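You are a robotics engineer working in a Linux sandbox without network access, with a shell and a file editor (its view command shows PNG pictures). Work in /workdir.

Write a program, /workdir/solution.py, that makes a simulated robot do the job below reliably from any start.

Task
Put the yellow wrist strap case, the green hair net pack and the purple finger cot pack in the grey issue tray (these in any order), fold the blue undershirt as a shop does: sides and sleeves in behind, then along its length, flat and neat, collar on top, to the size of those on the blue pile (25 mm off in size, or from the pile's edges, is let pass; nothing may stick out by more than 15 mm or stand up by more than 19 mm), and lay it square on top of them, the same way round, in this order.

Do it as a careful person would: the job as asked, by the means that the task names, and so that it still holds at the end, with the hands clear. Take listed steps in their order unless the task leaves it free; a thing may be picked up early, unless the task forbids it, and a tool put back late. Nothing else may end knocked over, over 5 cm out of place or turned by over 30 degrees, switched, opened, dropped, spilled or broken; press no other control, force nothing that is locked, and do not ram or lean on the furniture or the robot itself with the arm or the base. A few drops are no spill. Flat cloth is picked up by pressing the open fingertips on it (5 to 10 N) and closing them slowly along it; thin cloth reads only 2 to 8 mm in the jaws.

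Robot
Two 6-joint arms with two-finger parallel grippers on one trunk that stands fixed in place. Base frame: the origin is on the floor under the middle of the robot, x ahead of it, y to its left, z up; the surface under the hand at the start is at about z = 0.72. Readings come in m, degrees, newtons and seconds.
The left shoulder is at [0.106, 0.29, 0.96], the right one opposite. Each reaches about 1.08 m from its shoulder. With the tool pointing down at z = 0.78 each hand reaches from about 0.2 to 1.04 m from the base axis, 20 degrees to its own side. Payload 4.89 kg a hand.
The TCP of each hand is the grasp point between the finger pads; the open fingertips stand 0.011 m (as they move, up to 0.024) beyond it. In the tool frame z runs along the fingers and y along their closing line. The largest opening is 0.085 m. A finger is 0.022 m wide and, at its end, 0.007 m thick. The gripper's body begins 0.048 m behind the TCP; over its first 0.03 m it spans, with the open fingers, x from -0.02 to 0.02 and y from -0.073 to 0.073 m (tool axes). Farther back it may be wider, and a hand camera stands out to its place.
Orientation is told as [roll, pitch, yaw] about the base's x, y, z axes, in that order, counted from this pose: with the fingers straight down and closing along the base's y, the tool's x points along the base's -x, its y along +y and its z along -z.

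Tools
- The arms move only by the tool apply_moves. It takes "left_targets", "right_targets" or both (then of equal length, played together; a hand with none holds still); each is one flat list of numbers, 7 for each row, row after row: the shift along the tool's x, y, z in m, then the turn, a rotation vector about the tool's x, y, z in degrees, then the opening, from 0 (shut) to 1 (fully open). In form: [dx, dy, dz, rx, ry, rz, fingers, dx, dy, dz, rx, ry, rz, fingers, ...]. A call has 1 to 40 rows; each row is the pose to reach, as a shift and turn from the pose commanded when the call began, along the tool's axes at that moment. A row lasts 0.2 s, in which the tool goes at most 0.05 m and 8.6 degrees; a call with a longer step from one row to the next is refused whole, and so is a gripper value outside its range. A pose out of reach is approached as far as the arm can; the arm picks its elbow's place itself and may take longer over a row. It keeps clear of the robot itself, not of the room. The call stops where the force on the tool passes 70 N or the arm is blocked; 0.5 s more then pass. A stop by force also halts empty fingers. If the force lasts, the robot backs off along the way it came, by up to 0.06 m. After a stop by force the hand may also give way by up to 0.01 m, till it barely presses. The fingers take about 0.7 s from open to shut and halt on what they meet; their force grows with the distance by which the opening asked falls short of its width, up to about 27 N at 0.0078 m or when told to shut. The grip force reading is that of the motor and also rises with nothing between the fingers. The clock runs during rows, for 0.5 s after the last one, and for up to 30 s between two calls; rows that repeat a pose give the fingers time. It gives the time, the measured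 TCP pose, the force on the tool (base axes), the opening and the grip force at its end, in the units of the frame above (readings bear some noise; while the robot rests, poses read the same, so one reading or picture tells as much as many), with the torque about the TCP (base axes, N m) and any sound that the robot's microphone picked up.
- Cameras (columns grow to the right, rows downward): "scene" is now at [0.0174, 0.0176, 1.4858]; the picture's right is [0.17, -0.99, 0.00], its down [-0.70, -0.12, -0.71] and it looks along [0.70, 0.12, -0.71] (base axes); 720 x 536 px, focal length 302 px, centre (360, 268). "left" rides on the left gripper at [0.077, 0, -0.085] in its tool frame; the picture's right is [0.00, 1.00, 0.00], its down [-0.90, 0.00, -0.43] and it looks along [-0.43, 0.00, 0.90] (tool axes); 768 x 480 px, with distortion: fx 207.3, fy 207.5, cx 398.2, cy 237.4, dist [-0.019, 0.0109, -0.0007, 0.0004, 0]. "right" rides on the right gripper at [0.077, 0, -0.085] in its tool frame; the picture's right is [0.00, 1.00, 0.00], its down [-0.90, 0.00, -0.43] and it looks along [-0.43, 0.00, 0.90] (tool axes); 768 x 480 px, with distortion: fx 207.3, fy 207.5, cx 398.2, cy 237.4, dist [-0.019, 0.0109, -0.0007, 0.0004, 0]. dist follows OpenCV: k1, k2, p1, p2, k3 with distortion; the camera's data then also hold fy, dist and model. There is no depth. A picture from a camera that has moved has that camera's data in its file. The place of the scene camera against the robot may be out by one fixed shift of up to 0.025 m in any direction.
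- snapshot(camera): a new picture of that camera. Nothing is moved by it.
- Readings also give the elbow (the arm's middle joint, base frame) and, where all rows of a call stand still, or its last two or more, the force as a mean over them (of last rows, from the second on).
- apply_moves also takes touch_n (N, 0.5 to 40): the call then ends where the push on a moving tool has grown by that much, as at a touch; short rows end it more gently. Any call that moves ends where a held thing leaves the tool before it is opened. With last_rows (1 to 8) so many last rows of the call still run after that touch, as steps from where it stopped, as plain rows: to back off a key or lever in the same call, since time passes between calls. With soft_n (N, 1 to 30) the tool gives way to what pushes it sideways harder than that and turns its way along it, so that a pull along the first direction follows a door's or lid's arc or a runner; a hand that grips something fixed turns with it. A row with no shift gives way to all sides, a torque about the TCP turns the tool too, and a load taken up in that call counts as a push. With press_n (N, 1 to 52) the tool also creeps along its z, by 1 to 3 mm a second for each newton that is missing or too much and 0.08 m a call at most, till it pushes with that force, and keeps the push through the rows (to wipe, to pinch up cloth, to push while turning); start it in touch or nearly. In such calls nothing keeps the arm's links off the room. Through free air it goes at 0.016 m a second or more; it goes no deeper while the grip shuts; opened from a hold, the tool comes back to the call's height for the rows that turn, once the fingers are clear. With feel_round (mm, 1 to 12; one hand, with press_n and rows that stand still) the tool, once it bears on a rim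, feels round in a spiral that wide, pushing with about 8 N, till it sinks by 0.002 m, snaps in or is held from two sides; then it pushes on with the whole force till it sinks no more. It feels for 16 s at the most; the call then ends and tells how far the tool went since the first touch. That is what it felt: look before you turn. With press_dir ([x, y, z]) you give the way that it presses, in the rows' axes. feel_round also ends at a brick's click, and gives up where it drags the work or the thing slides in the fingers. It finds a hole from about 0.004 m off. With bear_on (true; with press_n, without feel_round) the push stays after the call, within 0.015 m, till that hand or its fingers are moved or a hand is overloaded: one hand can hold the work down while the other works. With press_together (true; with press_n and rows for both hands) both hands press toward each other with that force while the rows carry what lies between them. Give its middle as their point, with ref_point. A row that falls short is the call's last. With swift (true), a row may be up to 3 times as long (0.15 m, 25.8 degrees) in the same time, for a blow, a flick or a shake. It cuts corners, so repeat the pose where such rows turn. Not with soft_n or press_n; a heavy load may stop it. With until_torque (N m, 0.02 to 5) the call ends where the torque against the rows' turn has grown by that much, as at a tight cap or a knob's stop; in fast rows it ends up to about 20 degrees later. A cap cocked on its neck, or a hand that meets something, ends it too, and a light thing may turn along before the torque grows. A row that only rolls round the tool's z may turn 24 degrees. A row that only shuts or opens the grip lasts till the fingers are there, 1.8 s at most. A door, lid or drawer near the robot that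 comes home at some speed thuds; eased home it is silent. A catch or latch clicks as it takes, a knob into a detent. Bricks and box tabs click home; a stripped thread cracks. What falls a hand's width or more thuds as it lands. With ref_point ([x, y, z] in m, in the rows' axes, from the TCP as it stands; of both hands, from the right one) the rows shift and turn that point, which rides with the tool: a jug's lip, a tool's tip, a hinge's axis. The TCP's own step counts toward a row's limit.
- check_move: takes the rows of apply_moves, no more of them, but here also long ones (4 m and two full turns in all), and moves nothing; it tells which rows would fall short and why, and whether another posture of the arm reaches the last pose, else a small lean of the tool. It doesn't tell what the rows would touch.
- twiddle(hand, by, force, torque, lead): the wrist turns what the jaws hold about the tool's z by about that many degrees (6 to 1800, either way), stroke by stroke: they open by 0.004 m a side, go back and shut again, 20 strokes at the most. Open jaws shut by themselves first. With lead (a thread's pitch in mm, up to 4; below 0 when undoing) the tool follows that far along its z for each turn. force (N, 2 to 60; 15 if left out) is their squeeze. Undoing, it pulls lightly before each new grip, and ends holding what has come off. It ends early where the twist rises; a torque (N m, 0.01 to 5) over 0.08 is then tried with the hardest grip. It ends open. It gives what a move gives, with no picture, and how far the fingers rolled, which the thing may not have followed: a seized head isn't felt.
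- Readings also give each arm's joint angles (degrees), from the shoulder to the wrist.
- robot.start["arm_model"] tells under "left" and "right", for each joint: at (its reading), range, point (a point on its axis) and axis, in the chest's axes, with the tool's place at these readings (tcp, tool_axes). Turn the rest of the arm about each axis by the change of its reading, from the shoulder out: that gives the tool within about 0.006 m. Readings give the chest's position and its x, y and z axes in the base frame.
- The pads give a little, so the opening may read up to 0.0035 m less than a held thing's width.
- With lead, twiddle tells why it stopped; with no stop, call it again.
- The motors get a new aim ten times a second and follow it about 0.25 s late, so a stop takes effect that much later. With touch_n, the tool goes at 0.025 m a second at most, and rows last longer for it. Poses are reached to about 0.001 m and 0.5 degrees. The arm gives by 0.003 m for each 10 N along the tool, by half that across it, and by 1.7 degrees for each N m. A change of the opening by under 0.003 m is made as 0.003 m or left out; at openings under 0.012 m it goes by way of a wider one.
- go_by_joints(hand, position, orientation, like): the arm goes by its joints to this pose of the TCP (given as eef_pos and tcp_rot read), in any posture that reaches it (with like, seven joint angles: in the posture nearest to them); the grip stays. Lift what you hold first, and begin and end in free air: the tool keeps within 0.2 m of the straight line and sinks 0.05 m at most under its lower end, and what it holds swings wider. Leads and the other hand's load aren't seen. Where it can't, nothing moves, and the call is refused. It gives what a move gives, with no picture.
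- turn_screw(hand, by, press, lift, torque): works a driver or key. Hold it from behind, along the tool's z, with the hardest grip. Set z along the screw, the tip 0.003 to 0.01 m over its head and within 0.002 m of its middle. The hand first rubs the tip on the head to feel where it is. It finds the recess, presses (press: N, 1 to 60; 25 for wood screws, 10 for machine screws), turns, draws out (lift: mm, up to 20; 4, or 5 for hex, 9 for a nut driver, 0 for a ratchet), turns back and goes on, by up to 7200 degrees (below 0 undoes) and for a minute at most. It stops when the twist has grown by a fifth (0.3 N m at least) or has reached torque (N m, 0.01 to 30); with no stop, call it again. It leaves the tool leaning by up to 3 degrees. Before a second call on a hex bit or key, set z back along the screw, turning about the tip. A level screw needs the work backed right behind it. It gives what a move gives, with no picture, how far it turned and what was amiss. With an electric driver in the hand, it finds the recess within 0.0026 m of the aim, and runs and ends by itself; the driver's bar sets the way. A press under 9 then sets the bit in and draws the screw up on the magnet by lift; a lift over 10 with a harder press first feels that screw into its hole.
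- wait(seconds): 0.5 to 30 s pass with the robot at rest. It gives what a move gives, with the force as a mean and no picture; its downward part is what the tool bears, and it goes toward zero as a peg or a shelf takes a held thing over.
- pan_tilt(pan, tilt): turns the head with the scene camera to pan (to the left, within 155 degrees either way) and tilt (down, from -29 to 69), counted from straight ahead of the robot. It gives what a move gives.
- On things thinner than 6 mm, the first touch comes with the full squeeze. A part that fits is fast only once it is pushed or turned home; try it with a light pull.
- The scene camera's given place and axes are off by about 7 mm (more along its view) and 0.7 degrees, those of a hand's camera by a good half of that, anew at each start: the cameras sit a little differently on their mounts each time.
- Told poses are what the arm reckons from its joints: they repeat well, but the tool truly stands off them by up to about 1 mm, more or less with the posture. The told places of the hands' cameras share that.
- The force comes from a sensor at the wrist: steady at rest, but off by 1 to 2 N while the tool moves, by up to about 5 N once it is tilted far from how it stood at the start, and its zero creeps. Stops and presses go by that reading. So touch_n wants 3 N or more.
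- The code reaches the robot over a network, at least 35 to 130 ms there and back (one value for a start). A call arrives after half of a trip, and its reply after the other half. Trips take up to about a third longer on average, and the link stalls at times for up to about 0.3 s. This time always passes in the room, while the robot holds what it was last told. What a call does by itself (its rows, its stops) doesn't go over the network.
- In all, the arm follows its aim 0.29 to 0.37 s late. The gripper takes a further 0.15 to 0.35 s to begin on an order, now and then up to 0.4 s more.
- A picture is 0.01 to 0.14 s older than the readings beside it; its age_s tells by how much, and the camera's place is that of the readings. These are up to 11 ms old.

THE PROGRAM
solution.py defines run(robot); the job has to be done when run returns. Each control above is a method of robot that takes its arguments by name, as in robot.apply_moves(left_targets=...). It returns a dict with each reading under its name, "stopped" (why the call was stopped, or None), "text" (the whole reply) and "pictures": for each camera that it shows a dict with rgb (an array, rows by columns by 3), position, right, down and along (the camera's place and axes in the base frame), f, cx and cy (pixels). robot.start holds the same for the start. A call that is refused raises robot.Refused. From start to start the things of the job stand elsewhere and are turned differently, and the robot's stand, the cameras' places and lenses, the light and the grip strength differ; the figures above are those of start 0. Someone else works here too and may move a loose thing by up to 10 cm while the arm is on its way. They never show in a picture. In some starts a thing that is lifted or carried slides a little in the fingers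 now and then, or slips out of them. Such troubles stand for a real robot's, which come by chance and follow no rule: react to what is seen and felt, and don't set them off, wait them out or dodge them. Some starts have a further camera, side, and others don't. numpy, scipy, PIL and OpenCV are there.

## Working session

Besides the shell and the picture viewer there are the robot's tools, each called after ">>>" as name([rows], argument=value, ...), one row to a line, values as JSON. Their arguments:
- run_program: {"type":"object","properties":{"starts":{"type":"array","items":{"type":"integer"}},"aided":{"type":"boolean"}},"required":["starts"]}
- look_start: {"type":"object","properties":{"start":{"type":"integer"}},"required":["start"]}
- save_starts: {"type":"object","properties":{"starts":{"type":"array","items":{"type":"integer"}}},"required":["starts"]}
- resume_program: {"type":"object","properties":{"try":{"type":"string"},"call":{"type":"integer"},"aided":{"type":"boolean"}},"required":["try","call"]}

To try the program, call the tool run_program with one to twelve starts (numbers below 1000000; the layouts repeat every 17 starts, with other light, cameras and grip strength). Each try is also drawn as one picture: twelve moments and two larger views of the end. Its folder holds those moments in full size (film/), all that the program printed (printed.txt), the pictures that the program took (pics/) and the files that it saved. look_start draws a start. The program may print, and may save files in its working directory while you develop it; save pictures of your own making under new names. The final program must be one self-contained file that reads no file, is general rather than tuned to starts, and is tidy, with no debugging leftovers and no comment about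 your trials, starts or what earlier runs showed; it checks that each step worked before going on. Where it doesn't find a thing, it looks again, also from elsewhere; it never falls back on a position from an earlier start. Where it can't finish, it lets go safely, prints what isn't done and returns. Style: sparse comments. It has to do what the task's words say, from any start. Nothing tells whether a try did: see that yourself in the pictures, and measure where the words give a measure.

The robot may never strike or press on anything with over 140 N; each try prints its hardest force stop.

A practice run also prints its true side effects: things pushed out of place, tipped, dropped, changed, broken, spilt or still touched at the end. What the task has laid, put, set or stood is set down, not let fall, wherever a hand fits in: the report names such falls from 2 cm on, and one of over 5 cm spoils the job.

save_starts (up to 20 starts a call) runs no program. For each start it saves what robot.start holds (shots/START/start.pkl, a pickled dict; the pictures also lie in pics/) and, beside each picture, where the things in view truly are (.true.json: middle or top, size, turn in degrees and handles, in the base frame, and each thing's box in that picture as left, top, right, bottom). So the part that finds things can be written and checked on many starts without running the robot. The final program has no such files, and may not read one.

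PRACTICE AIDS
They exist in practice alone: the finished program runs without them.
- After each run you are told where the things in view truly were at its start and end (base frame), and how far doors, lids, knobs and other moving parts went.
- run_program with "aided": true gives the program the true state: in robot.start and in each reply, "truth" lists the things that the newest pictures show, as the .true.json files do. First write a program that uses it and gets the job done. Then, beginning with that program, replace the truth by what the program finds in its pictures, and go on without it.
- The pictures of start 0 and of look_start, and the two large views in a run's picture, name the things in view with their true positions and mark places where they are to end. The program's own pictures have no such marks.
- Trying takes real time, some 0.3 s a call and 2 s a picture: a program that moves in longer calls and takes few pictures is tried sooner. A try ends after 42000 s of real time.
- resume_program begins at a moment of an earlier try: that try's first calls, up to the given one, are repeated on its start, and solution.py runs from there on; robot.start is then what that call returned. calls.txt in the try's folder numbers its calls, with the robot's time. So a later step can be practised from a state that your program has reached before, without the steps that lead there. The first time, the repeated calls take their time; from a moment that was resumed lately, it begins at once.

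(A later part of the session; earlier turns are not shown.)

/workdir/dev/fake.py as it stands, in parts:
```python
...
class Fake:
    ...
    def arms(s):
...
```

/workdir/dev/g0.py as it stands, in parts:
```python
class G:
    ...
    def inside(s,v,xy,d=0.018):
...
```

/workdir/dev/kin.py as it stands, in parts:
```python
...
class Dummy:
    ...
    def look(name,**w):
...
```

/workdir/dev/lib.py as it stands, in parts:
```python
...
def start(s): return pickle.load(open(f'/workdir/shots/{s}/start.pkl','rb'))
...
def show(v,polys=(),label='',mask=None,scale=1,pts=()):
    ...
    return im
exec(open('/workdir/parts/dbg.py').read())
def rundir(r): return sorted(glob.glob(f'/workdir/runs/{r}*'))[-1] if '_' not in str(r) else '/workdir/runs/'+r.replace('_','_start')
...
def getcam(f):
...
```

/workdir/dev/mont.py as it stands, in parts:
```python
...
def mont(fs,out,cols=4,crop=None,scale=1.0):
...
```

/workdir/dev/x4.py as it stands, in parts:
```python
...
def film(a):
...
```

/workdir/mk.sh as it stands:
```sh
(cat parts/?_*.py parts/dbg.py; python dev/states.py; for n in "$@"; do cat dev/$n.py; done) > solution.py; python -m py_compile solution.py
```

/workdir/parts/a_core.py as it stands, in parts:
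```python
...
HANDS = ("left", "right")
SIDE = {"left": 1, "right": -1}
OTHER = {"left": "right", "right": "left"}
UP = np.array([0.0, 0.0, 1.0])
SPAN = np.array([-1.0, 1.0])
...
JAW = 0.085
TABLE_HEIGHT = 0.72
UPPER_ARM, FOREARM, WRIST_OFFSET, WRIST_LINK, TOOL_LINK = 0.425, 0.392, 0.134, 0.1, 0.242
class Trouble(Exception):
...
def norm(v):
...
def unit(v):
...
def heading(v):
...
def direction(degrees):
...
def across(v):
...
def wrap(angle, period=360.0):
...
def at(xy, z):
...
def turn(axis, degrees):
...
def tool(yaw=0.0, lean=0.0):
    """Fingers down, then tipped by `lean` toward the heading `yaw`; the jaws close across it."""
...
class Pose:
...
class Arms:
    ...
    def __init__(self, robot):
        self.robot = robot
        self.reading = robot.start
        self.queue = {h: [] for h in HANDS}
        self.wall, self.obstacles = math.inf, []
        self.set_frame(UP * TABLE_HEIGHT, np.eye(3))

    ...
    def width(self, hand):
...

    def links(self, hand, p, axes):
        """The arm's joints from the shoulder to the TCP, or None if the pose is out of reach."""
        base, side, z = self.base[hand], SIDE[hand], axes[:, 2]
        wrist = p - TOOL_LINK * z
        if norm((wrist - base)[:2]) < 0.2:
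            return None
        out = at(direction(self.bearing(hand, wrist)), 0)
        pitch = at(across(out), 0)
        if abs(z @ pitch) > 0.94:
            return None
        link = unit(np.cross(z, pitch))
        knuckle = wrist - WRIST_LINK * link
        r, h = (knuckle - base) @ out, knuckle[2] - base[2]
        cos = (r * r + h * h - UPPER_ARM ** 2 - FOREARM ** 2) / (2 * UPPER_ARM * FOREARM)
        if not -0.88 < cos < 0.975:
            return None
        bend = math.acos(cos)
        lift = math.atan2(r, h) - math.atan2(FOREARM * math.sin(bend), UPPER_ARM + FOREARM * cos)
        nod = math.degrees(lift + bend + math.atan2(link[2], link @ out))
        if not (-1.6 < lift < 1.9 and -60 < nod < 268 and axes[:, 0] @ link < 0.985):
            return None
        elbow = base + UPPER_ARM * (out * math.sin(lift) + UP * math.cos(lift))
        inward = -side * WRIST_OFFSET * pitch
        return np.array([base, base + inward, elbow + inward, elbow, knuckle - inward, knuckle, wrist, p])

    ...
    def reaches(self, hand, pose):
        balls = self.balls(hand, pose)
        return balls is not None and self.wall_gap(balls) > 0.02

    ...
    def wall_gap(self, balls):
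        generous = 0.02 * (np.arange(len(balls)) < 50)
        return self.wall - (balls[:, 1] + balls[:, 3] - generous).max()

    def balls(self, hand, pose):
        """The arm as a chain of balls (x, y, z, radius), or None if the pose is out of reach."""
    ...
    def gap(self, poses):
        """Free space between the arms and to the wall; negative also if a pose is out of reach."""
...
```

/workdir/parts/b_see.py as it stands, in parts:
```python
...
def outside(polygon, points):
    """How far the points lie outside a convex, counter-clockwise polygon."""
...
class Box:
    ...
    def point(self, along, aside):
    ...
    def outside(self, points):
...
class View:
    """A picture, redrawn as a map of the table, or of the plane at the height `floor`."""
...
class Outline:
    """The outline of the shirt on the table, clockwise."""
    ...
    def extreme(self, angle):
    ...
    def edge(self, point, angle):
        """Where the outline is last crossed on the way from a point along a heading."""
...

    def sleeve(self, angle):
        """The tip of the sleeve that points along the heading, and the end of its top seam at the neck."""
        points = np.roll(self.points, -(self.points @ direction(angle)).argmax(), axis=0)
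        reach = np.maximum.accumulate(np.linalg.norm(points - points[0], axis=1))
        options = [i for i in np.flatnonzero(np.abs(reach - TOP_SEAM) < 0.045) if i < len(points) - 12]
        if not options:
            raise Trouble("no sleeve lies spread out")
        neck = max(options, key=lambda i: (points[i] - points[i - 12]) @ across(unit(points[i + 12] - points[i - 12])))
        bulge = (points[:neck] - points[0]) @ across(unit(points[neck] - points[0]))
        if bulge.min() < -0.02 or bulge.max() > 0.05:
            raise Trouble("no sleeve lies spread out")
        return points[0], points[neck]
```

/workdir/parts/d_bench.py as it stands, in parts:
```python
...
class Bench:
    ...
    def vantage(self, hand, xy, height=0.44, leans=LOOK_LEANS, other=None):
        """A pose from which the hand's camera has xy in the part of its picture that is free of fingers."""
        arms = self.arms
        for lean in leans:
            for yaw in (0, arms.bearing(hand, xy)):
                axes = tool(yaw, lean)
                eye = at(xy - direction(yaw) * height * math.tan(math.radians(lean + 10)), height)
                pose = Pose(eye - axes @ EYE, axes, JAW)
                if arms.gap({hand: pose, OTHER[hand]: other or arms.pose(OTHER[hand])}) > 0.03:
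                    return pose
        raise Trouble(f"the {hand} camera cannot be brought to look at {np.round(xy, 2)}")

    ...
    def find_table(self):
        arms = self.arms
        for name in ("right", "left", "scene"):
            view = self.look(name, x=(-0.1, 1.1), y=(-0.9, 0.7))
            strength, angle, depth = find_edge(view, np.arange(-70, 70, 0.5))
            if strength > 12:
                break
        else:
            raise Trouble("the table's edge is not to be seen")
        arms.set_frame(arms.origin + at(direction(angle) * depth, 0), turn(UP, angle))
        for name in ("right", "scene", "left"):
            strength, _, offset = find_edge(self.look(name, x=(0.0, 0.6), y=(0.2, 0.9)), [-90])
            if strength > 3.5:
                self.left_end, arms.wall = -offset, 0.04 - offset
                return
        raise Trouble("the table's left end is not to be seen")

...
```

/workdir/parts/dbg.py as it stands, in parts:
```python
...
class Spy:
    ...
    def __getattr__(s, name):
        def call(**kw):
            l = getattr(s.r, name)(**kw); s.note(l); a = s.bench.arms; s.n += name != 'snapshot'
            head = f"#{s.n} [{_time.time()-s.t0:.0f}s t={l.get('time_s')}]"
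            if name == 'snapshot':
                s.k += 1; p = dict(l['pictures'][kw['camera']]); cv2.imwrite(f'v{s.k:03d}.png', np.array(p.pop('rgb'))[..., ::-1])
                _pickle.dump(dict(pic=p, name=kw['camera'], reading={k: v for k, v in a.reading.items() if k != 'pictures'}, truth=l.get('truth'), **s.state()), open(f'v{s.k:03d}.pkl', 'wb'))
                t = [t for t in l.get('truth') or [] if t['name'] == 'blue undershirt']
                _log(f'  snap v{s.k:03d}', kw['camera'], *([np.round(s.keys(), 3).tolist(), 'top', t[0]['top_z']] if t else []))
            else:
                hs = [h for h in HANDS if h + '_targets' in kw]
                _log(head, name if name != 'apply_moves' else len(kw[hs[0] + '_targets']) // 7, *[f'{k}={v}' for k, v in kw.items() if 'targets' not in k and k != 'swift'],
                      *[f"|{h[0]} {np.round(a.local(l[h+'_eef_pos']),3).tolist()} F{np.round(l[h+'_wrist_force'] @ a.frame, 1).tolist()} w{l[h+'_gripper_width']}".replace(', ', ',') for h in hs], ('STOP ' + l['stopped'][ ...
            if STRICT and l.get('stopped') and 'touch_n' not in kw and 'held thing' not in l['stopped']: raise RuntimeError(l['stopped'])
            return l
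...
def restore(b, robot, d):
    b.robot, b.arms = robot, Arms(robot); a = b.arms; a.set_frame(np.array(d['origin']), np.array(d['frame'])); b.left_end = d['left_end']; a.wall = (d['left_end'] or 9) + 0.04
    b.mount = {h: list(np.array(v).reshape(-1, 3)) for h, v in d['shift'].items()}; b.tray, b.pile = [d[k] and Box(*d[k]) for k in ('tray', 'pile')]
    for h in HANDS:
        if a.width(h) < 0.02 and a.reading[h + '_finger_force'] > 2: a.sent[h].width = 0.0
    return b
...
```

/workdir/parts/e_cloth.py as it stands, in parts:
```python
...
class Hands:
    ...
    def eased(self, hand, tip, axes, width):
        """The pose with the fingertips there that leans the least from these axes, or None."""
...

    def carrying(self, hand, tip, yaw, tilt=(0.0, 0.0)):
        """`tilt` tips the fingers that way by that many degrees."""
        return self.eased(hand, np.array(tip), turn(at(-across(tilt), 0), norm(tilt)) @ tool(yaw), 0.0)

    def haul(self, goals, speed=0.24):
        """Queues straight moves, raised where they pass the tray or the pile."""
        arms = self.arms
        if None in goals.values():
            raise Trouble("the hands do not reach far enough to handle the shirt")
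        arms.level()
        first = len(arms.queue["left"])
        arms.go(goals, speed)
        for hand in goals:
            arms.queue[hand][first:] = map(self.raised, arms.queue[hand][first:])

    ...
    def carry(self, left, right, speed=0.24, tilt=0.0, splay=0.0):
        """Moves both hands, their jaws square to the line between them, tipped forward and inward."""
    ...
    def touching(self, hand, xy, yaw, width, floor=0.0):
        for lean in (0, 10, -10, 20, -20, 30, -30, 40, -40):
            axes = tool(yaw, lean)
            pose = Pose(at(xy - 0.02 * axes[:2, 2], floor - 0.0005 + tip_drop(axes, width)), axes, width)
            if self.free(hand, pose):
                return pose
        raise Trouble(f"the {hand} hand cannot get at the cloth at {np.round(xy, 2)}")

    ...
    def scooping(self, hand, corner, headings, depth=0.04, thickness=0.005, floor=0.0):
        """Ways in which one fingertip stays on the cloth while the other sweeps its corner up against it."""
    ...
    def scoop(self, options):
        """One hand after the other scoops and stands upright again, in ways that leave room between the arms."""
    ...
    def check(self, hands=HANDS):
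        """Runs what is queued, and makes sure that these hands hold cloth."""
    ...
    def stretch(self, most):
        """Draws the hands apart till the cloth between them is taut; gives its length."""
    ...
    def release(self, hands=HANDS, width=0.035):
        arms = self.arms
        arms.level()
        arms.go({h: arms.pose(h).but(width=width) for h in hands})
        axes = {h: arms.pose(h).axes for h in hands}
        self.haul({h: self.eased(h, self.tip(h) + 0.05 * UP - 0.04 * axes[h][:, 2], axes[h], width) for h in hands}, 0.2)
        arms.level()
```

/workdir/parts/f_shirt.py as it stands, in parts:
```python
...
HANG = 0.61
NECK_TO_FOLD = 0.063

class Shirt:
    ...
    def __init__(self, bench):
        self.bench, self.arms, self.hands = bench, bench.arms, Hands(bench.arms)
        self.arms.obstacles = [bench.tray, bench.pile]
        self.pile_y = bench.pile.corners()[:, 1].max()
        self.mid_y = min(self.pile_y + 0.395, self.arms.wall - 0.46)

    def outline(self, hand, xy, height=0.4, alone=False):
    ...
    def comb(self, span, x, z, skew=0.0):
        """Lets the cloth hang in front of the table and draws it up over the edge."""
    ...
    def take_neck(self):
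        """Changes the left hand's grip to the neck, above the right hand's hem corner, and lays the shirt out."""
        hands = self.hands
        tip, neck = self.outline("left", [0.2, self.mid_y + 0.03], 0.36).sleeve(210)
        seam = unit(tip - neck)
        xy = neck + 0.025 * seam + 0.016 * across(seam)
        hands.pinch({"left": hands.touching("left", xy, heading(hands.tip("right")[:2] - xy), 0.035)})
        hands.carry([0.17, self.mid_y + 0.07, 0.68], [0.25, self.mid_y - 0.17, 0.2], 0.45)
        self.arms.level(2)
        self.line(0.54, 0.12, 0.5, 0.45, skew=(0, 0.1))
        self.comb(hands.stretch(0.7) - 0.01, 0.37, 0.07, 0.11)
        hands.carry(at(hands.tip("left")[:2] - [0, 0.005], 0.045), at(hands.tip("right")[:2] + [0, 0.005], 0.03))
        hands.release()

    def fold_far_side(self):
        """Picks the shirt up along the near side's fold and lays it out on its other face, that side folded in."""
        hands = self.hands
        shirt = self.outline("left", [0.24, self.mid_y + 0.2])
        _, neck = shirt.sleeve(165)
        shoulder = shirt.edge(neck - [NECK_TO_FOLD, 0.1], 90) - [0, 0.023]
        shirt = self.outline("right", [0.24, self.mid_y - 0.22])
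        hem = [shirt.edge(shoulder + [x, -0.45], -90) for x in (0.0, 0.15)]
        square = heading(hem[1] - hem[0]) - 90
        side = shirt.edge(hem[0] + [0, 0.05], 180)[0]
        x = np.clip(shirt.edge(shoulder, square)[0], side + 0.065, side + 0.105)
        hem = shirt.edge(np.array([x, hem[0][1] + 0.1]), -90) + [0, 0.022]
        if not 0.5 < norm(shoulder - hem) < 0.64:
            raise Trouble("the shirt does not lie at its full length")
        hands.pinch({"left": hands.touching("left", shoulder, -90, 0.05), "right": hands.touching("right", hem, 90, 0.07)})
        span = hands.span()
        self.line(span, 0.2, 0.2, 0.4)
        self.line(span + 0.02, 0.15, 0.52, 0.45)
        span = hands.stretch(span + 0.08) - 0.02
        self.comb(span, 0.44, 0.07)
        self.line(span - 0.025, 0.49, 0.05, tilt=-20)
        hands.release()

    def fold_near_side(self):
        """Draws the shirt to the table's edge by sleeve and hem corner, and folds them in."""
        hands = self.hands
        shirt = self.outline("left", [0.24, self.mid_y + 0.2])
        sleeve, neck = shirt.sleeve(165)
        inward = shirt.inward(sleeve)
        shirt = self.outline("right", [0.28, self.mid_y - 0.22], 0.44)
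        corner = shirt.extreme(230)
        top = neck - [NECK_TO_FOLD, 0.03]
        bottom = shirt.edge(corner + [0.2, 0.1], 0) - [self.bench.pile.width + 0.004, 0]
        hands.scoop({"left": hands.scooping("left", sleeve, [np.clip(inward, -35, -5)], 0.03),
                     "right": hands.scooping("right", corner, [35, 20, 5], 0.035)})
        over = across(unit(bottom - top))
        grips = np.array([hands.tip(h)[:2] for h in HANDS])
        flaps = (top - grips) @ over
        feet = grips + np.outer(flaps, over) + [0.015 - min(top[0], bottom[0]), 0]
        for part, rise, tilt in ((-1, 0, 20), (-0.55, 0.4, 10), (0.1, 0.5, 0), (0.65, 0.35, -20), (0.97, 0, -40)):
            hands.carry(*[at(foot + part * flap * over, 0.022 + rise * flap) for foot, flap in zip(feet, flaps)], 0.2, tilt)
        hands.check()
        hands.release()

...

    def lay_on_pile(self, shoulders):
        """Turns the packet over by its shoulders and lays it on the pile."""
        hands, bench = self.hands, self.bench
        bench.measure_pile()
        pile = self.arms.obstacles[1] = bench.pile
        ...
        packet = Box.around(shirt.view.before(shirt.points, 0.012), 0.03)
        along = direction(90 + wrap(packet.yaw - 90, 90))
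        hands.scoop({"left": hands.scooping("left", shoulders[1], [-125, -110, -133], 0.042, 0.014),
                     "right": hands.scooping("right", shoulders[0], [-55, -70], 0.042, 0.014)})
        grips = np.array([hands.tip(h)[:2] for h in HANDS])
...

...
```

```bash
cd /workdir; grep -hE 'slide' runs/039_start*/log.txt | tr '\n' ' '; cd dev; python t4.py 039_38,039_24 1; python sh.py 039_24 | sed -n '/fold_near/,$p'; cp ../v/a.png ../v/b.png;  python sh.py 039_38 '' 5 0.64 | sed -n '/fold_length/,$p'
```

```text
slide [-0.0018  0.    ] slide [-0.0007  0.    ] slide [-0.0001  0.    ] slide [ 0.001  -0.0007] slide [ 0.0017 -0.0012] slide [ 0.0013 -0.0009] 039_38 012 [0.313 0.411 0.294] [[0.0091, -0.0102, -0.0008], [-0.037, -0.0108, -0.005]] [-0.0000e+00 -4.0000e-04 -1.3951e+00  2.1220e-01  1.3490e-01]
039_24 010 [0.264 0.276 0.296] [[0.0026, -0.0026, 0.0028], [-0.0127, -0.0023, -0.0012]] [ 0.0011 -0.     -0.2095  0.2071  0.1351]
STAGE fold_near_side t 156.2 None
#68 t158.1 6 |l [.185,.271,.33] F[1.0,.9,-.6] w0.0849 |r [.476,-.19,.162] F[.4,-1.1,.0] w0.0352 
  snap v032 left [[.507,-.272,.008],[.052,-.242,.008],[.014,.315,.007],[.321,.21,.044],[.375,.366,.004]] top 0.767
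  snap v033 right [[.507,-.272,.008],[.052,-.242,.008],[.014,.315,.007],[.321,.21,.044],[.375,.366,.004]] top 0.767
#70 t164.2 15 |l [.02,.306,.024] F[3.4,1.2,.7] w0.0023 |r [.063,-.236,.093] F[.5,-.4,-.2] w0.0471 
#71 t168.4 17 |l [.032,.298,.034] F[.3,.5,-.3] w0.0023 |r [.071,-.23,.024] F[-.1,-1.8,.6] w0.0023 
#72 t174.1 25 |l [.241,.288,.054] F[1.6,-1.9,-.8] w0.0023 |r [.173,-.23,.041] F[.5,1.3,-.1] w0.0023 
#73 t176.2 4 |l [.266,.285,.135] F[1.2,-1.3,-.9] w0.0352 |r [.199,-.234,.121] F[.4,1.5,-.3] w0.0357 
STAGE fold_length t 176.2 None
#74 t178.1 6 |l [.124,.29,.33] F[1.2,.0,-.5] w0.0851 |r [.199,-.233,.121] F[.7,1.5,-.3] w0.0357 
  snap v034 left [[.295,-.277,.014],[.165,-.231,.014],[.238,.29,.026],[.101,.217,.005],[.151,.39,.002]] top 0.757
  snap v035 right [[.295,-.277,.014],[.165,-.231,.014],[.238,.29,.026],[.101,.217,.005],[.151,.39,.002]] top 0.757
FAIL run:1306 run:1337 chain:1333 fold_length:1186 scooping:1006 <run_path>.Trouble: the right hand cannot get at the corner at [ 0.3  -.27]

STAGE fold_length t 192.7 None
#78 t194.9 6 |l [.124,.269,.33] F[.4,-.7,.2] w0.0851 |r [.182,-.246,.122] F[.1,.3,1.2] w0.0349 
  snap v038 left [[.303,-.279,.004],[.149,-.241,.014],[.264,.261,.022],[.098,.229,.005],[.149,.402,.002]] top 0.754
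  snap v039 right [[.303,-.279,.004],[.149,-.241,.014],[.264,.261,.022],[.098,.229,.005],[.149,.402,.002]] top 0.754
#80 t202.5 17 |l [.017,-.235,.026] F[-1.1,-.7,.5] w0.0051 |r [.304,-.268,.096] F[.4,-.2,.2] w0.0474 
#81 t207.3 17 |l [.026,-.224,.035] F[.6,-1.4,.4] w0.0035 |r [.298,-.26,.026] F[.8,.3,3.4] w0.0035 
#82 t212.4 22 |l [.044,-.036,.329] F[1.7,-.9,.1] w0.0035 |r [.288,-.07,.32] F[.1,-.4,.5] w0.0032 
  snap v040 left [[.277,-.072,.306],[.161,-.054,.255],[.242,.075,.023],[.075,.047,.005],[.132,.221,.002]] top 1.045
#83 t214.2 3 |l [.03,-.124,.329] F[-.1,.1,.7] w0.0035 |r [.273,-.166,.319] F[.0,.3,.3] w0.0032 
  snap v041 left [[.262,-.168,.306],[.145,-.145,.254],[.242,.075,.023],[.075,.047,.005],[.132,.221,.002]] top 1.045
#84 t217.6 12 |l [.058,.215,.054] F[1.6,-.8,2.1] w0.0032 |r [.257,.159,.057] F[-.6,-.3,.2] w0.0032 
#85 t219.9 4 |l [.059,.24,.134] F[1.3,-.7,1.9] w0.0352 |r [.25,.17,.144] F[-.6,-.1,-.2] w0.0352 
STAGE lay_on_pile t 219.9 [[.0397,.2327],[.2798,.1852]]
  snap v042 right [[.262,.176,.022],[.08,.167,.01],[.243,.075,.016],[.075,.052,.005],[.134,.222,.002]] top 0.773
  snap v043 left [[.262,.176,.022],[.08,.167,.01],[.243,.075,.016],[.075,.052,.005],[.134,.222,.002]] top 0.773
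#88 t229.2 19 |l [.265,.166,.028] F[1.3,-.5,5.9] w0.0038 |r [.04,.22,.1] F[-.1,-.4,-.2] w0.0544 
#89 t233.3 17 |l [.257,.154,.036] F[.7,-.7,2.2] w0.0035 |r [.047,.208,.029] F[-1.1,.1,2.3] w0.0038 
#90 t239.2 21 |l [.201,-.136,.332] F[.8,-1.5,-.7] w0.0035 |r [-.002,-.089,.331] F[.2,-.4,-1.0] w0.0035 
#91 t245.2 25 |l [.355,-.317,.1] F[-.7,-.4,3.1] w0.0035 |r [.379,-.545,.107] F[-.3,.6,.8] w0.0035 
#92 t248.0 8 |l [.338,-.29,.174] F[.6,.1,2.1] w0.0355 |r [.428,-.595,.108] F[-.5,.2,-.2] w0.0035 STOP
FAIL run:1306 run:1337 chain:1333 lay_on_pile:1260 check:1034 _spyplay:1312 play:282 call:1292 RuntimeError: stopped in row 8 (right hand): the arm was blocked (forearm on something outside); the commanded pose is now the measured one
```

View /workdir/v/a.png

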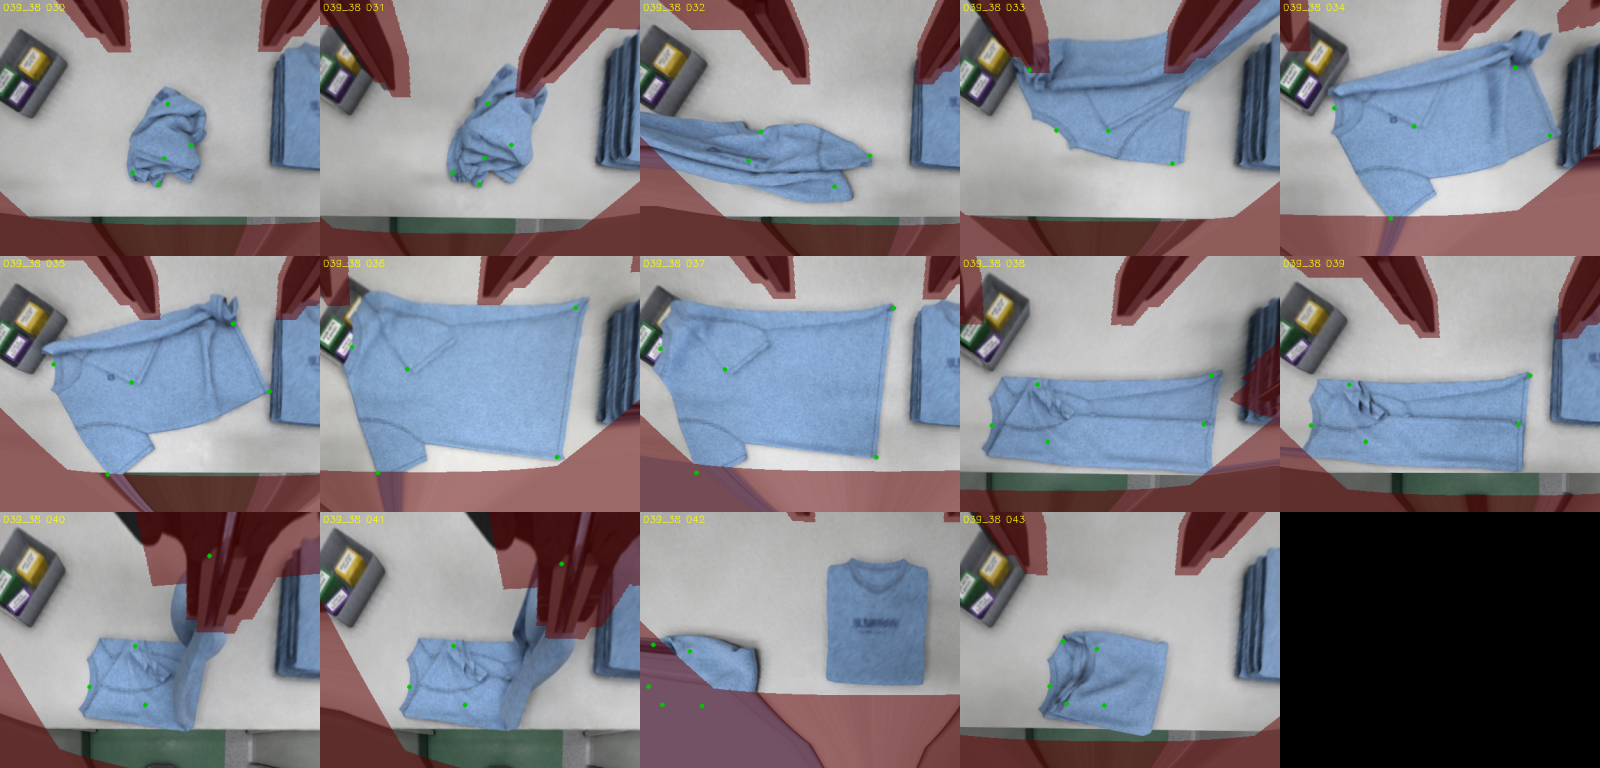

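View /workdir/v/b.png

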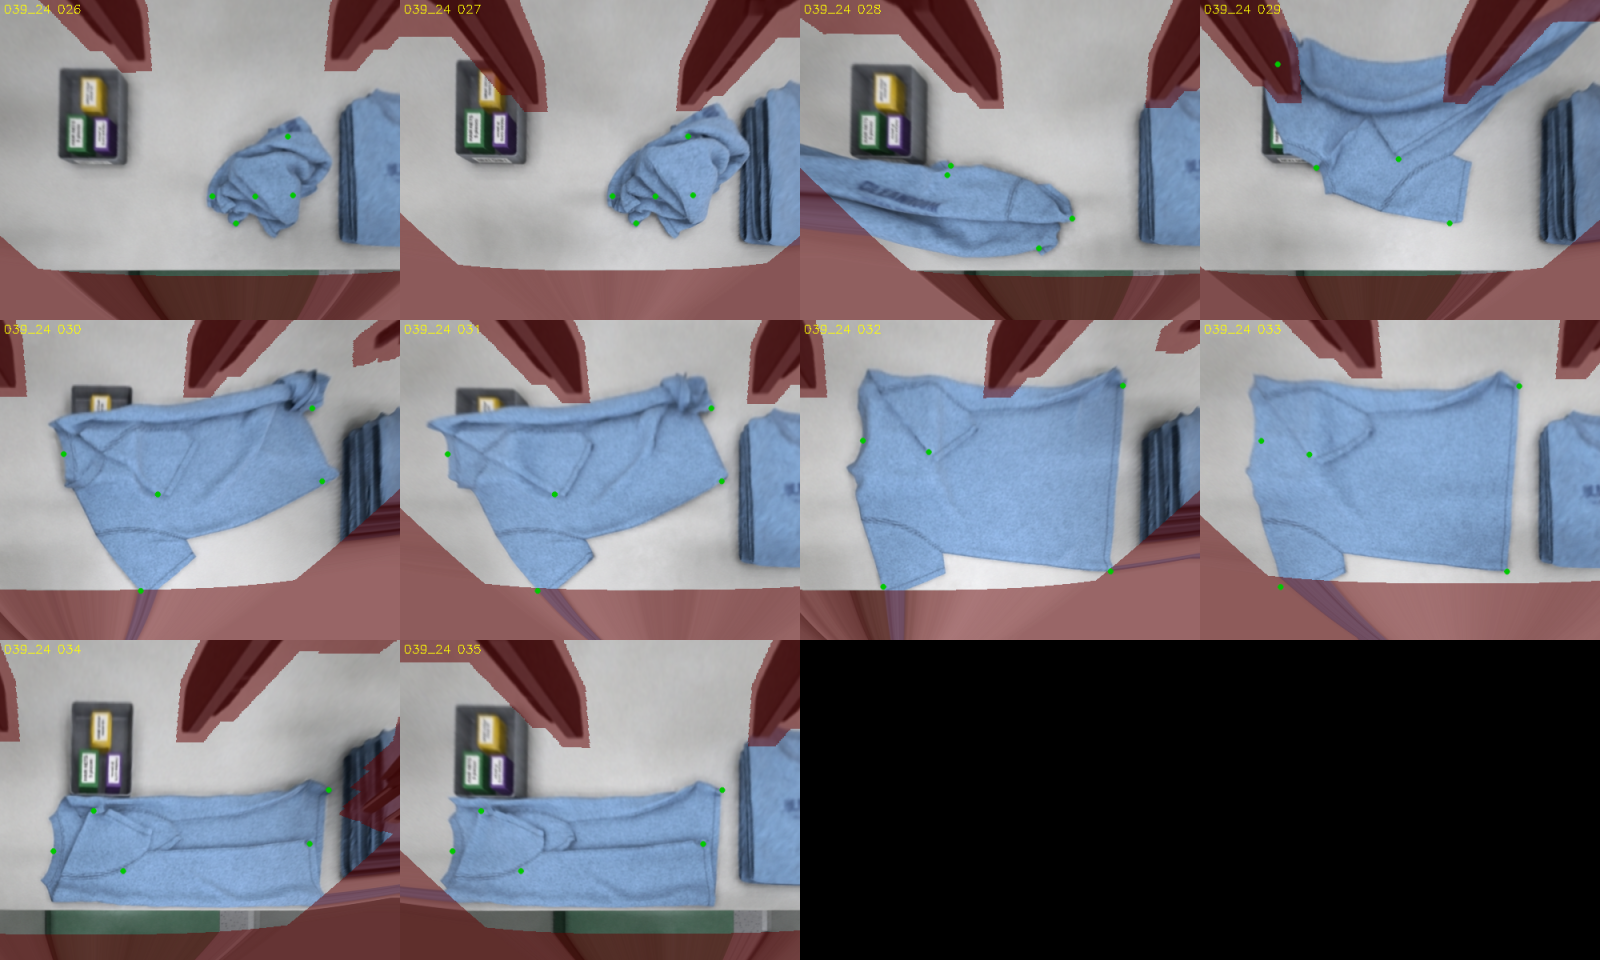

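```bash
cd /workdir; ls runs/039_start38/film | tail -3; python - <<'E'
import cv2
im=cv2.imread('/workdir/runs/039_start38/film.png'); print(im.shape); cv2.imwrite('/workdir/v/a.png',im[400:])
E
```

```text
09_179s.png
10_214s.png
11_248s.png
(1000, 1280, 3)
```

View /workdir/v/a.png

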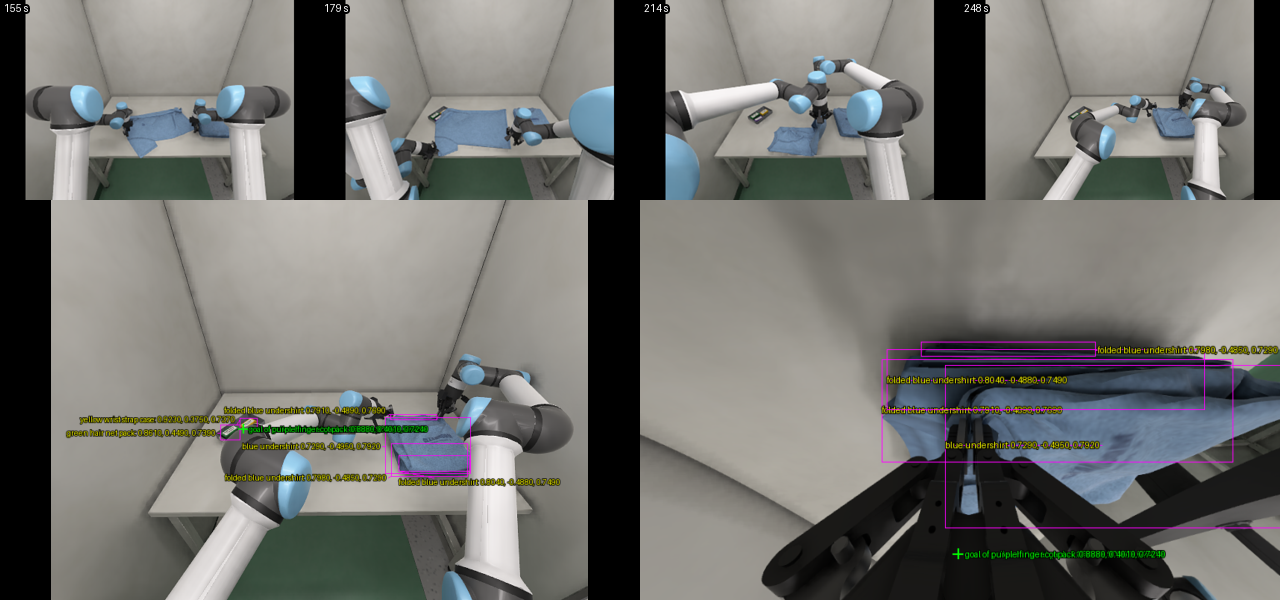

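```bash
cd /workdir && python - <<'E'
s=open('parts/a_core.py').read()
s=s.replace("self.wall, self.obstacles = math.inf, []","self.walls, self.obstacles = SPAN * math.inf, []")
s=s.replace('''        generous = 0.02 * (np.arange(len(balls)) < 50)
        return self.wall - (balls[:, 1] + balls[:, 3] - generous).max()''','''        radii = balls[:, 3] - 0.02 * (np.arange(len(balls)) < 50)
        return ((self.walls - balls[:, 1:2]) * SPAN - radii[:, None]).min()''').replace("TABLE_HEIGHT = 0.72","TABLE_HEIGHT, TABLE_WIDTH = 0.72, 1.4")
open('parts/a_core.py','w').write(s)
s=open('parts/d_bench.py').read()
s=s.replace("self.left_end, arms.wall = -offset, 0.04 - offset","self.left_end, arms.walls = -offset, 0.04 * SPAN - offset - [TABLE_WIDTH, 0]")
open('parts/d_bench.py','w').write(s)
s=open('parts/dbg.py').read()
s=s.replace("a.wall = (d['left_end'] or 9) + 0.04","a.walls = np.array([-1.44, 0.04]) + d['left_end'] if d['left_end'] else a.walls")
open('parts/dbg.py','w').write(s)
s=open('parts/f_shirt.py').read()
s=s.replace("min(self.pile_y + 0.395, self.arms.wall - 0.46)","min(self.pile_y + 0.41, bench.left_end - 0.42)")
open('parts/f_shirt.py','w').write(s)
E
cd dev; python - <<'E'
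from lib import *
c=getcam(('039_38',43)); a=c.arms; print(a.walls, c.b.left_end)
for yaw in (0,):
  for t in (20,25,30):
    ax=turn(at(-across(t*unit([-0.15,0.11])),0),t)@tool(yaw); B=a.balls('right',Pose([.428,-.595,.108],ax,0)); print(t,None if B is None else (a.wall_gap(B),B[(B[:,1]-B[:,3]).argmin()]))
ims=[]
for s in range(17):
    im=start(s)['pictures']['scene']['rgb'][...,::-1].copy(); im=cv2.resize(im,(360,268),interpolation=cv2.INTER_AREA); cv2.putText(im,str(s),(4,16),0,0.5,(0,255,255),1); ims.append(im[:215])
mont(ims,'/workdir/v/a.png',5,scale=0.88)
E
```

```text
[-0.8185  0.6615] 0.6215
20 None
25 None
30 None
```

View /workdir/v/a.png

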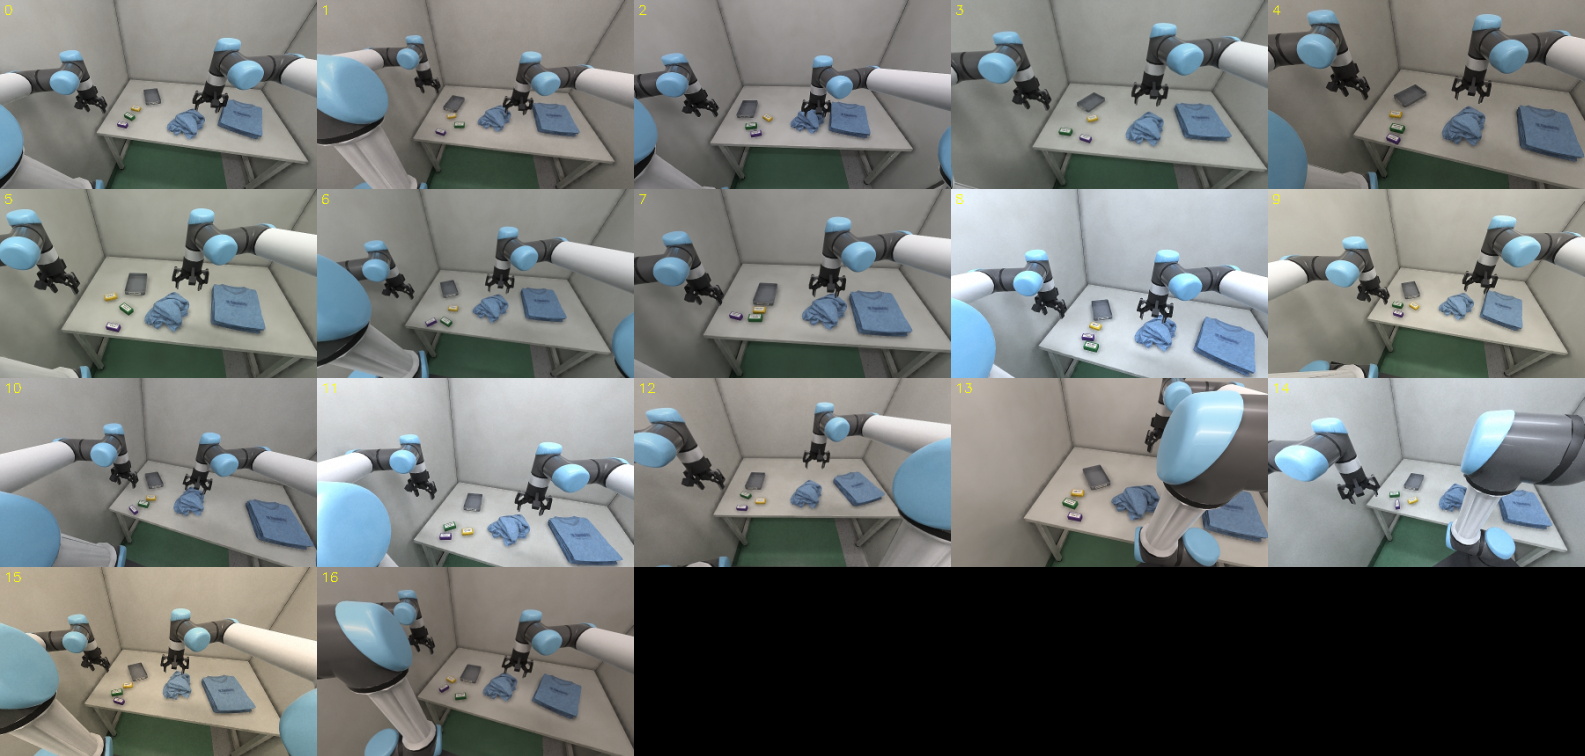

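```bash
cd /workdir && python - <<'E'
s=open('parts/e_cloth.py').read()
a=s.index("    def carrying(self"); b=s.index("    def haul(")
s=s[:a]+'''    def carrying(self, hand, tip, yaw, tilt=(0.0, 0.0), width=0.0):
        """`tilt` tips the fingers that way by that many degrees, as far as the walls allow."""
        for aside in (0, 15, 30, 45) if np.abs(self.arms.walls - tip[1]).min() < 0.4 else (0,):
            lean = np.add(tilt, [0, aside * SIDE[hand]])
            pose = self.eased(hand, np.array(tip), turn(at(-across(lean), 0), norm(lean)) @ tool(yaw), width)
            if pose:
                return pose
        return None

'''+s[b:]
s=s.replace('''        axes = {h: arms.pose(h).axes for h in hands}
        self.haul({h: self.eased(h, self.tip(h) + 0.05 * UP - 0.04 * axes[h][:, 2], axes[h], width) for h in hands}, 0.2)
''','''        axes = {h: arms.pose(h).axes for h in hands}
        self.haul({h: self.eased(h, self.tip(h) + 0.05 * UP - 0.04 * axes[h][:, 2], axes[h], width)
                   or self.carrying(h, self.tip(h) + 0.08 * UP, self.yaw(h), width=width) for h in hands}, 0.2)
''')
open('parts/e_cloth.py','w').write(s)

s=open('parts/f_shirt.py').read()
a=s.index('''        shirt = self.outline("left", [0.24, self.mid_y + 0.2])
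        _, neck'''); b=s.index("        if not 0.5 < norm(shoulder")
s=s[:a]+'''        shirt = self.outline("left", [0.24, self.mid_y + 0.2])
        tip, neck = shirt.sleeve(170)
        seam = unit(tip - neck)
        shoulder = shirt.inside(neck + 0.077 * seam, across(seam), 0.021)
        shirt = self.outline("right", [0.24, self.mid_y - 0.22])
        corner = shirt.extreme(240)
        side = unit(shirt.edge(corner + [0.1, 0.18], 180) - corner)
        hem = shirt.inside(corner - FLAP * across(side), side, 0.022)
'''+s[b:]
s=s.replace('''hands.touching("right", hem, 90, 0.07)})''','''\n                     "right": hands.touching("right", hem, heading(side), 0.07)})''').replace('''0.05), "right": \n''','''0.05),\n''')
s=s.replace("NECK_TO_FOLD = 0.063","NECK_TO_FOLD, FLAP = 0.063, 0.097")
s=s.replace("self.comb(hands.stretch(0.7) - 0.01, 0.37, 0.07, 0.11)","span = hands.stretch(0.7)\n        self.comb(span - 0.01, 0.37, 0.07, np.interp(span, (0.56, 0.68), (0.03, 0.1)))")
a=s.index("        for part, rise, tilt in ((-1, 0, 20)"); b=s.index("    def lay_on_pile")
s=s[:a]+'''        for part, rise, tilt in ((-1, 0, 20), (-0.55, 0.45, 10), (0.1, 0.65, 0), (0.65, 0.5, -20), (1, 0.03, -40)):
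            hands.carry(*[at(foot + part * flap * over, 0.022 + rise * flap)
                          for foot, flap in zip(feet, flaps - [0.035 * (part > 0), 0])], 0.2, tilt)
        hands.check()
        hands.release()

    def fold_length(self):
        """Lays the hem on the shoulders, away from the tray; gives the shoulders' corners, near and far."""
        hands = self.hands
        shoulders = self.outline("left", [0.18, self.mid_y + 0.22]).shoulders()
        shirt = self.outline("right", [0.18, self.mid_y - 0.22])
        hands.scoop({"left": hands.scooping("left", shirt.extreme(225), [55, 47], 0.038, 0.008),
                     "right": hands.scooping("right", shirt.extreme(-45), [125, 133, 150], 0.038, 0.008)})
        span = hands.span()
        length = norm(shoulders.mean(axis=0) - (hands.tip("left") + hands.tip("right"))[:2] / 2) - 0.024

        def hold(part, rise, tilt):
            line = unit(shoulders[1] - shoulders[0]) if part > 0.4 else direction(0)
            middle = shoulders.mean(axis=0) - (0.024 + (1 - part) * length) * across(line)
            hands.carry(*[at(middle + side * span / 2 * line, 0.005 + rise * length / 2) for side in SPAN], 0.24, tilt, 8)

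        hold(0.25, 0.66, -10)
        for _ in range(3):
            room = shoulders[1, 1] - self.pile_y - 0.33
            shift = next((y for y in np.arange(max(0, shoulders[1, 1] - 0.3), room, 0.01)
                          if self.bench.tray.outside(shoulders[1] + [0.01, 0.02 - y]) > 0.075), room)
            if shift > 0.015:
                self.shift = getattr(self, "shift", 0) - shift
                hold(0.39, 1.2, -10)
                shoulders = shoulders - [0, shift]
                hold(0.39, 1.25, -10)
            hold(0.47, 0.97, -10)
            hands.check()
            shoulders = Outline(self.bench.look("left"), self.bench.pile).shoulders()
            if shift <= 0.015:
                break
        for stage in ((0.56, 0.91, -15), (0.75, 0.62, -25), (0.91, 0.32, -35), (1, 0.08, -45)):
            hold(*stage)
        hands.check()
        hands.release()
        return shoulders

'''+s[b:]
a=s.index('''        hands.scoop({"left": hands.scooping("left", shoulders[1]'''); b=s.index("        grips = np.array([hands.tip(h)[:2] for h in HANDS])\n        goals")
s=s[:a]+'''        missing = HANDS
        for depth in (0.04, 0.052, 0.062):
            options = {}
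            for hand in missing:
                inward = heading(-along) - 37 * SIDE[hand]
                inner = shoulders[int(hand == "left")] + depth * direction(inward)
                reach = np.clip(norm(shirt.edge(inner, inward + 180) - inner), depth - 0.005, 0.07)
                options[hand] = hands.scooping(hand, inner - reach * direction(inward),
                                               inward + np.array([0, 15, -10]) * SIDE[hand], reach, 0.014)
            hands.scoop(options)
            missing = [h for h in HANDS if self.arms.width(h) < 0.006]
            if not missing:
                break
            hands.release(missing)
        else:
            raise Trouble("hem and shoulders do not come up together")
'''+s[b:]
s=s.replace("along = direction(90 + wrap(packet.yaw - 90, 90))","along = across(unit(shoulders[1] - shoulders[0]))")
open('parts/f_shirt.py','w').write(s)

s=open('parts/b_see.py').read()
s=s.replace('''    def sleeve(self, angle):''','''    def inside(self, point, inward, depth):
        """The place that deep inside the edge which runs by the point."""
        return self.edge(point + 0.05 * inward, heading(-inward)) + depth * inward

    def shoulders(self):
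        """The near and far corner beside the collar, once both sides are folded in."""
        top = self.extreme(90)[1]
        x = self.points[self.points[:, 1] > top - 0.1, 0].mean()
        upper, lower = (np.array([self.edge(np.array([x, y]), angle) for angle in (180, 0)]) for y in (top - 0.08, top - 0.19))
        along = unit((upper - lower).sum(axis=0))
        return upper + np.outer((self.points @ along).max() - 0.03 - upper @ along, along)

    def sleeve(self, angle):''')
open('parts/b_see.py','w').write(s)
E
cd dev; python kin.py '[0,1,2,3,4,5,6,7,8,9,10,11,12,15,16]'; python - <<'E'
from lib import *
ims=[]
def g(o):
    c=o.extreme(240); side=unit(o.edge(c+[0.1,0.18],180)-c); t,n=o.sleeve(170); s=unit(t-n); return [c,o.inside(c-FLAP*across(side),side,0.022),t,n,o.inside(n+0.077*s,across(s),0.021)]
for r,k,f in (('039_38',34,g),('039_24',31,g),('038_18',27,g),('039_38',38,Outline.shoulders),('039_38',40,Outline.shoulders),('039_24',34,Outline.shoulders)):
    c=getcam((r,k)); v=View(c,x=(-0.08,0.55),y=(-0.45,0.45)); o=Outline(v,c.b.pile); ims.append(show(v,[],c.tag,pts=f(o)))
mont(ims,'/workdir/v/a.png',6,scale=0.58)
E
cd ..; sh mk.sh m0 m1
```

```text
0 mid 0.08 t 121.7 cpu 3
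1 mid 0.04 t 121.9 cpu 2
2 mid 0.18 t 61.9 cpu 2 ('fold_far_side', ['fold_far_side:90', 'touching'], 'the left hand cannot get at the cloth at [0.2', '')
3 mid -0.02 t 121.1 cpu 2
4 mid 0.05 t 120.9 cpu 2
5 mid 0.18 t 121.7 cpu 2
6 mid 0.14 t 121.7 cpu 2
7 mid 0.08 t 121.3 cpu 2
8 mid 0.14 t 121.9 cpu 2
9 mid 0.13 t 93.2 cpu 3 ('take_diagonal', ['take_diagonal:54', 'outline', 'look_at'], 'the right camera cannot be brought to look at', '')
10 mid 0.01 t 121.9 cpu 2
11 mid 0.15 t 122.5 cpu 2
12 mid 0.02 t 121.7 cpu 2
15 mid 0.19 t 42.3 cpu 3 ('fold_near_side', ['fold_near_side:119', 'check', '_spyplay'], 'a move is out of reach or brings the arms too', "('left',([-0.173,0.365,0.058]),([-0.16,0.52,-0.84]),False,-103)('right',([-0.052,-0.126,0.049]),([0.3,0.08,-0.95]),True,100)")
16 mid 0.23 t 122.1 cpu 2Traceback (most recent call last):
  File "<stdin>", line 6, in <module>
  File "<stdin>", line 4, in g
  File "<string>", line 607, in sleeve
lib.Trouble: no sleeve lies spread out
```

View /workdir/v/a.png

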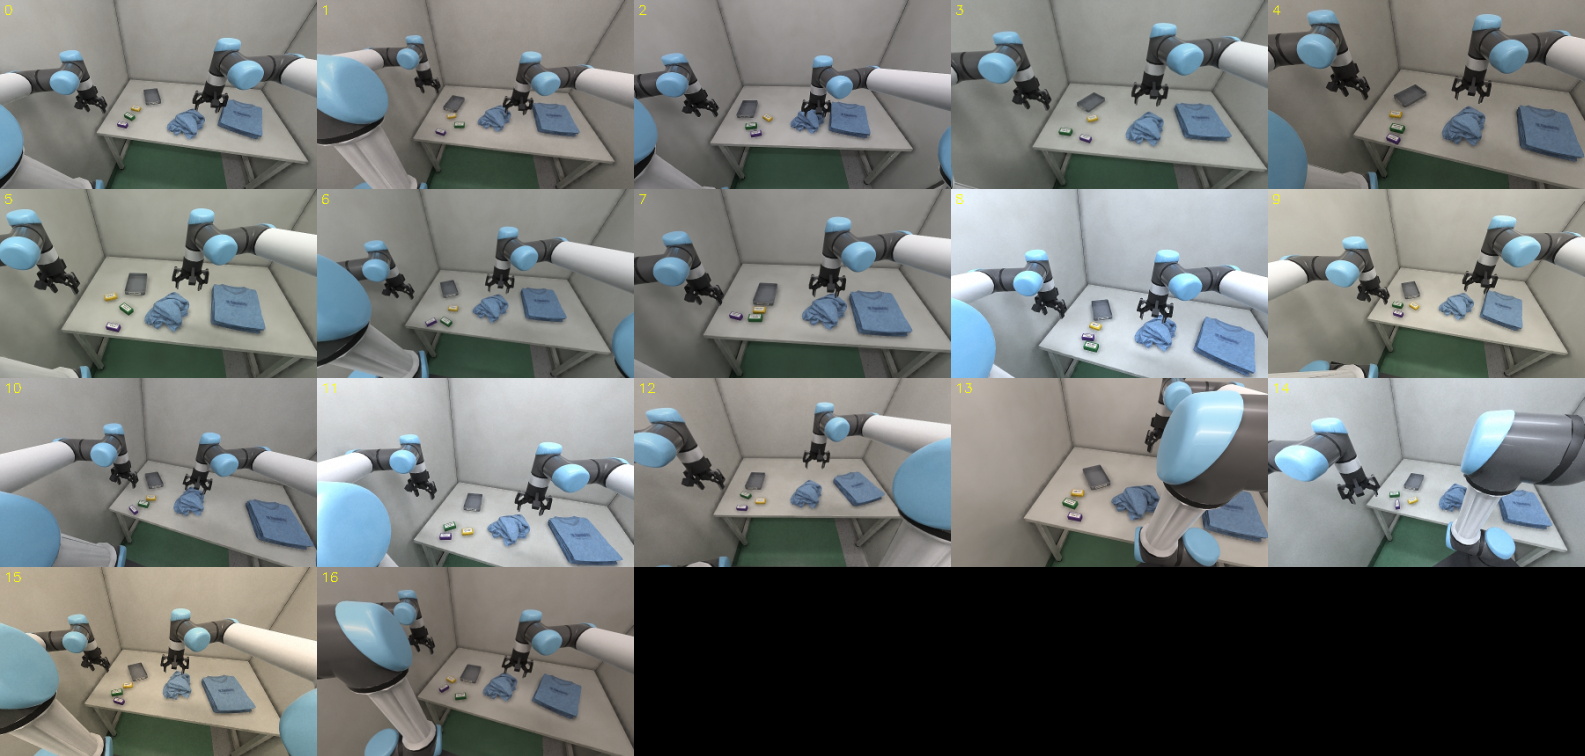

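```bash
cd /workdir && python - <<'E'
s=open('parts/a_core.py').read()
s=s.replace("def links(self, hand, p, axes):","def links(self, hand, p, axes, slack=1.0):")
s=s.replace("if not -0.88 < cos < 0.975:","if not -0.88 - 0.03 * slack < cos < 0.975 + 0.024 * slack:").replace("-60 < nod < 268 and","-60 < nod < 268 + 6 * slack and")
s=s.replace('''        balls = self.balls(hand, pose)
        return balls is not None and self.wall_gap(balls) > 0.02''','''        return self.links(hand, pose.p, pose.axes, 0.0) is not None and self.wall_gap(self.balls(hand, pose)) > 0.02''')
open('parts/a_core.py','w').write(s)
s=open('parts/d_bench.py').read()
s=s.replace("if arms.gap({hand: pose, OTHER[hand]: other or arms.pose(OTHER[hand])}) > 0.03:","if arms.reaches(hand, pose) and arms.gap({hand: pose, OTHER[hand]: other or arms.pose(OTHER[hand])}) > 0.018:")
open('parts/d_bench.py','w').write(s)
s=open('parts/e_cloth.py').read()
s=s.replace('''        for lean in (0, 10, -10, 20, -20, 30, -30, 40, -40):
            axes = tool(yaw, lean)''','''        for spin, lean in itertools.product((0, 25, -25, 50, -50, 90), (0, 10, -10, 20, -20, 30, -30, 40, -40)):
            axes = tool(yaw + spin, lean)''')
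open('parts/e_cloth.py','w').write(s)
E
cd dev; python kin.py '[2,9,15,16]'; python - <<'E'
from lib import *
ims=[]
def g(o):
    c=o.extreme(240); side=unit(o.edge(c+[0.1,0.18],180)-c); t,n=o.sleeve(170); s=unit(t-n); return [c,o.inside(c-FLAP*across(side),side,0.022),t,n,o.inside(n+0.077*s,across(s),0.021)]
for r,k,f in (('039_38',34,g),('039_24',30,g),('038_18',26,g),('039_38',38,Outline.shoulders),('039_38',40,Outline.shoulders),('039_24',34,Outline.shoulders)):
    c=getcam((r,k)); v=View(c,x=(-0.08,0.55),y=(-0.45,0.45)); o=Outline(v,c.b.pile)
    try: P=f(o)
    except Trouble as e: print(r,k,e); P=[]
    ims.append(show(v,[o.points],c.tag,pts=P))
mont(ims,'/workdir/v/a.png',6,scale=0.58)
E
cd ..; sh mk.sh m0 m1
```

```text
2 mid 0.18 t 122.3 cpu 3
9 mid 0.13 t 121.9 cpu 3
15 mid 0.19 t 122.1 cpu 3
16 mid 0.23 t 122.1 cpu 3
```

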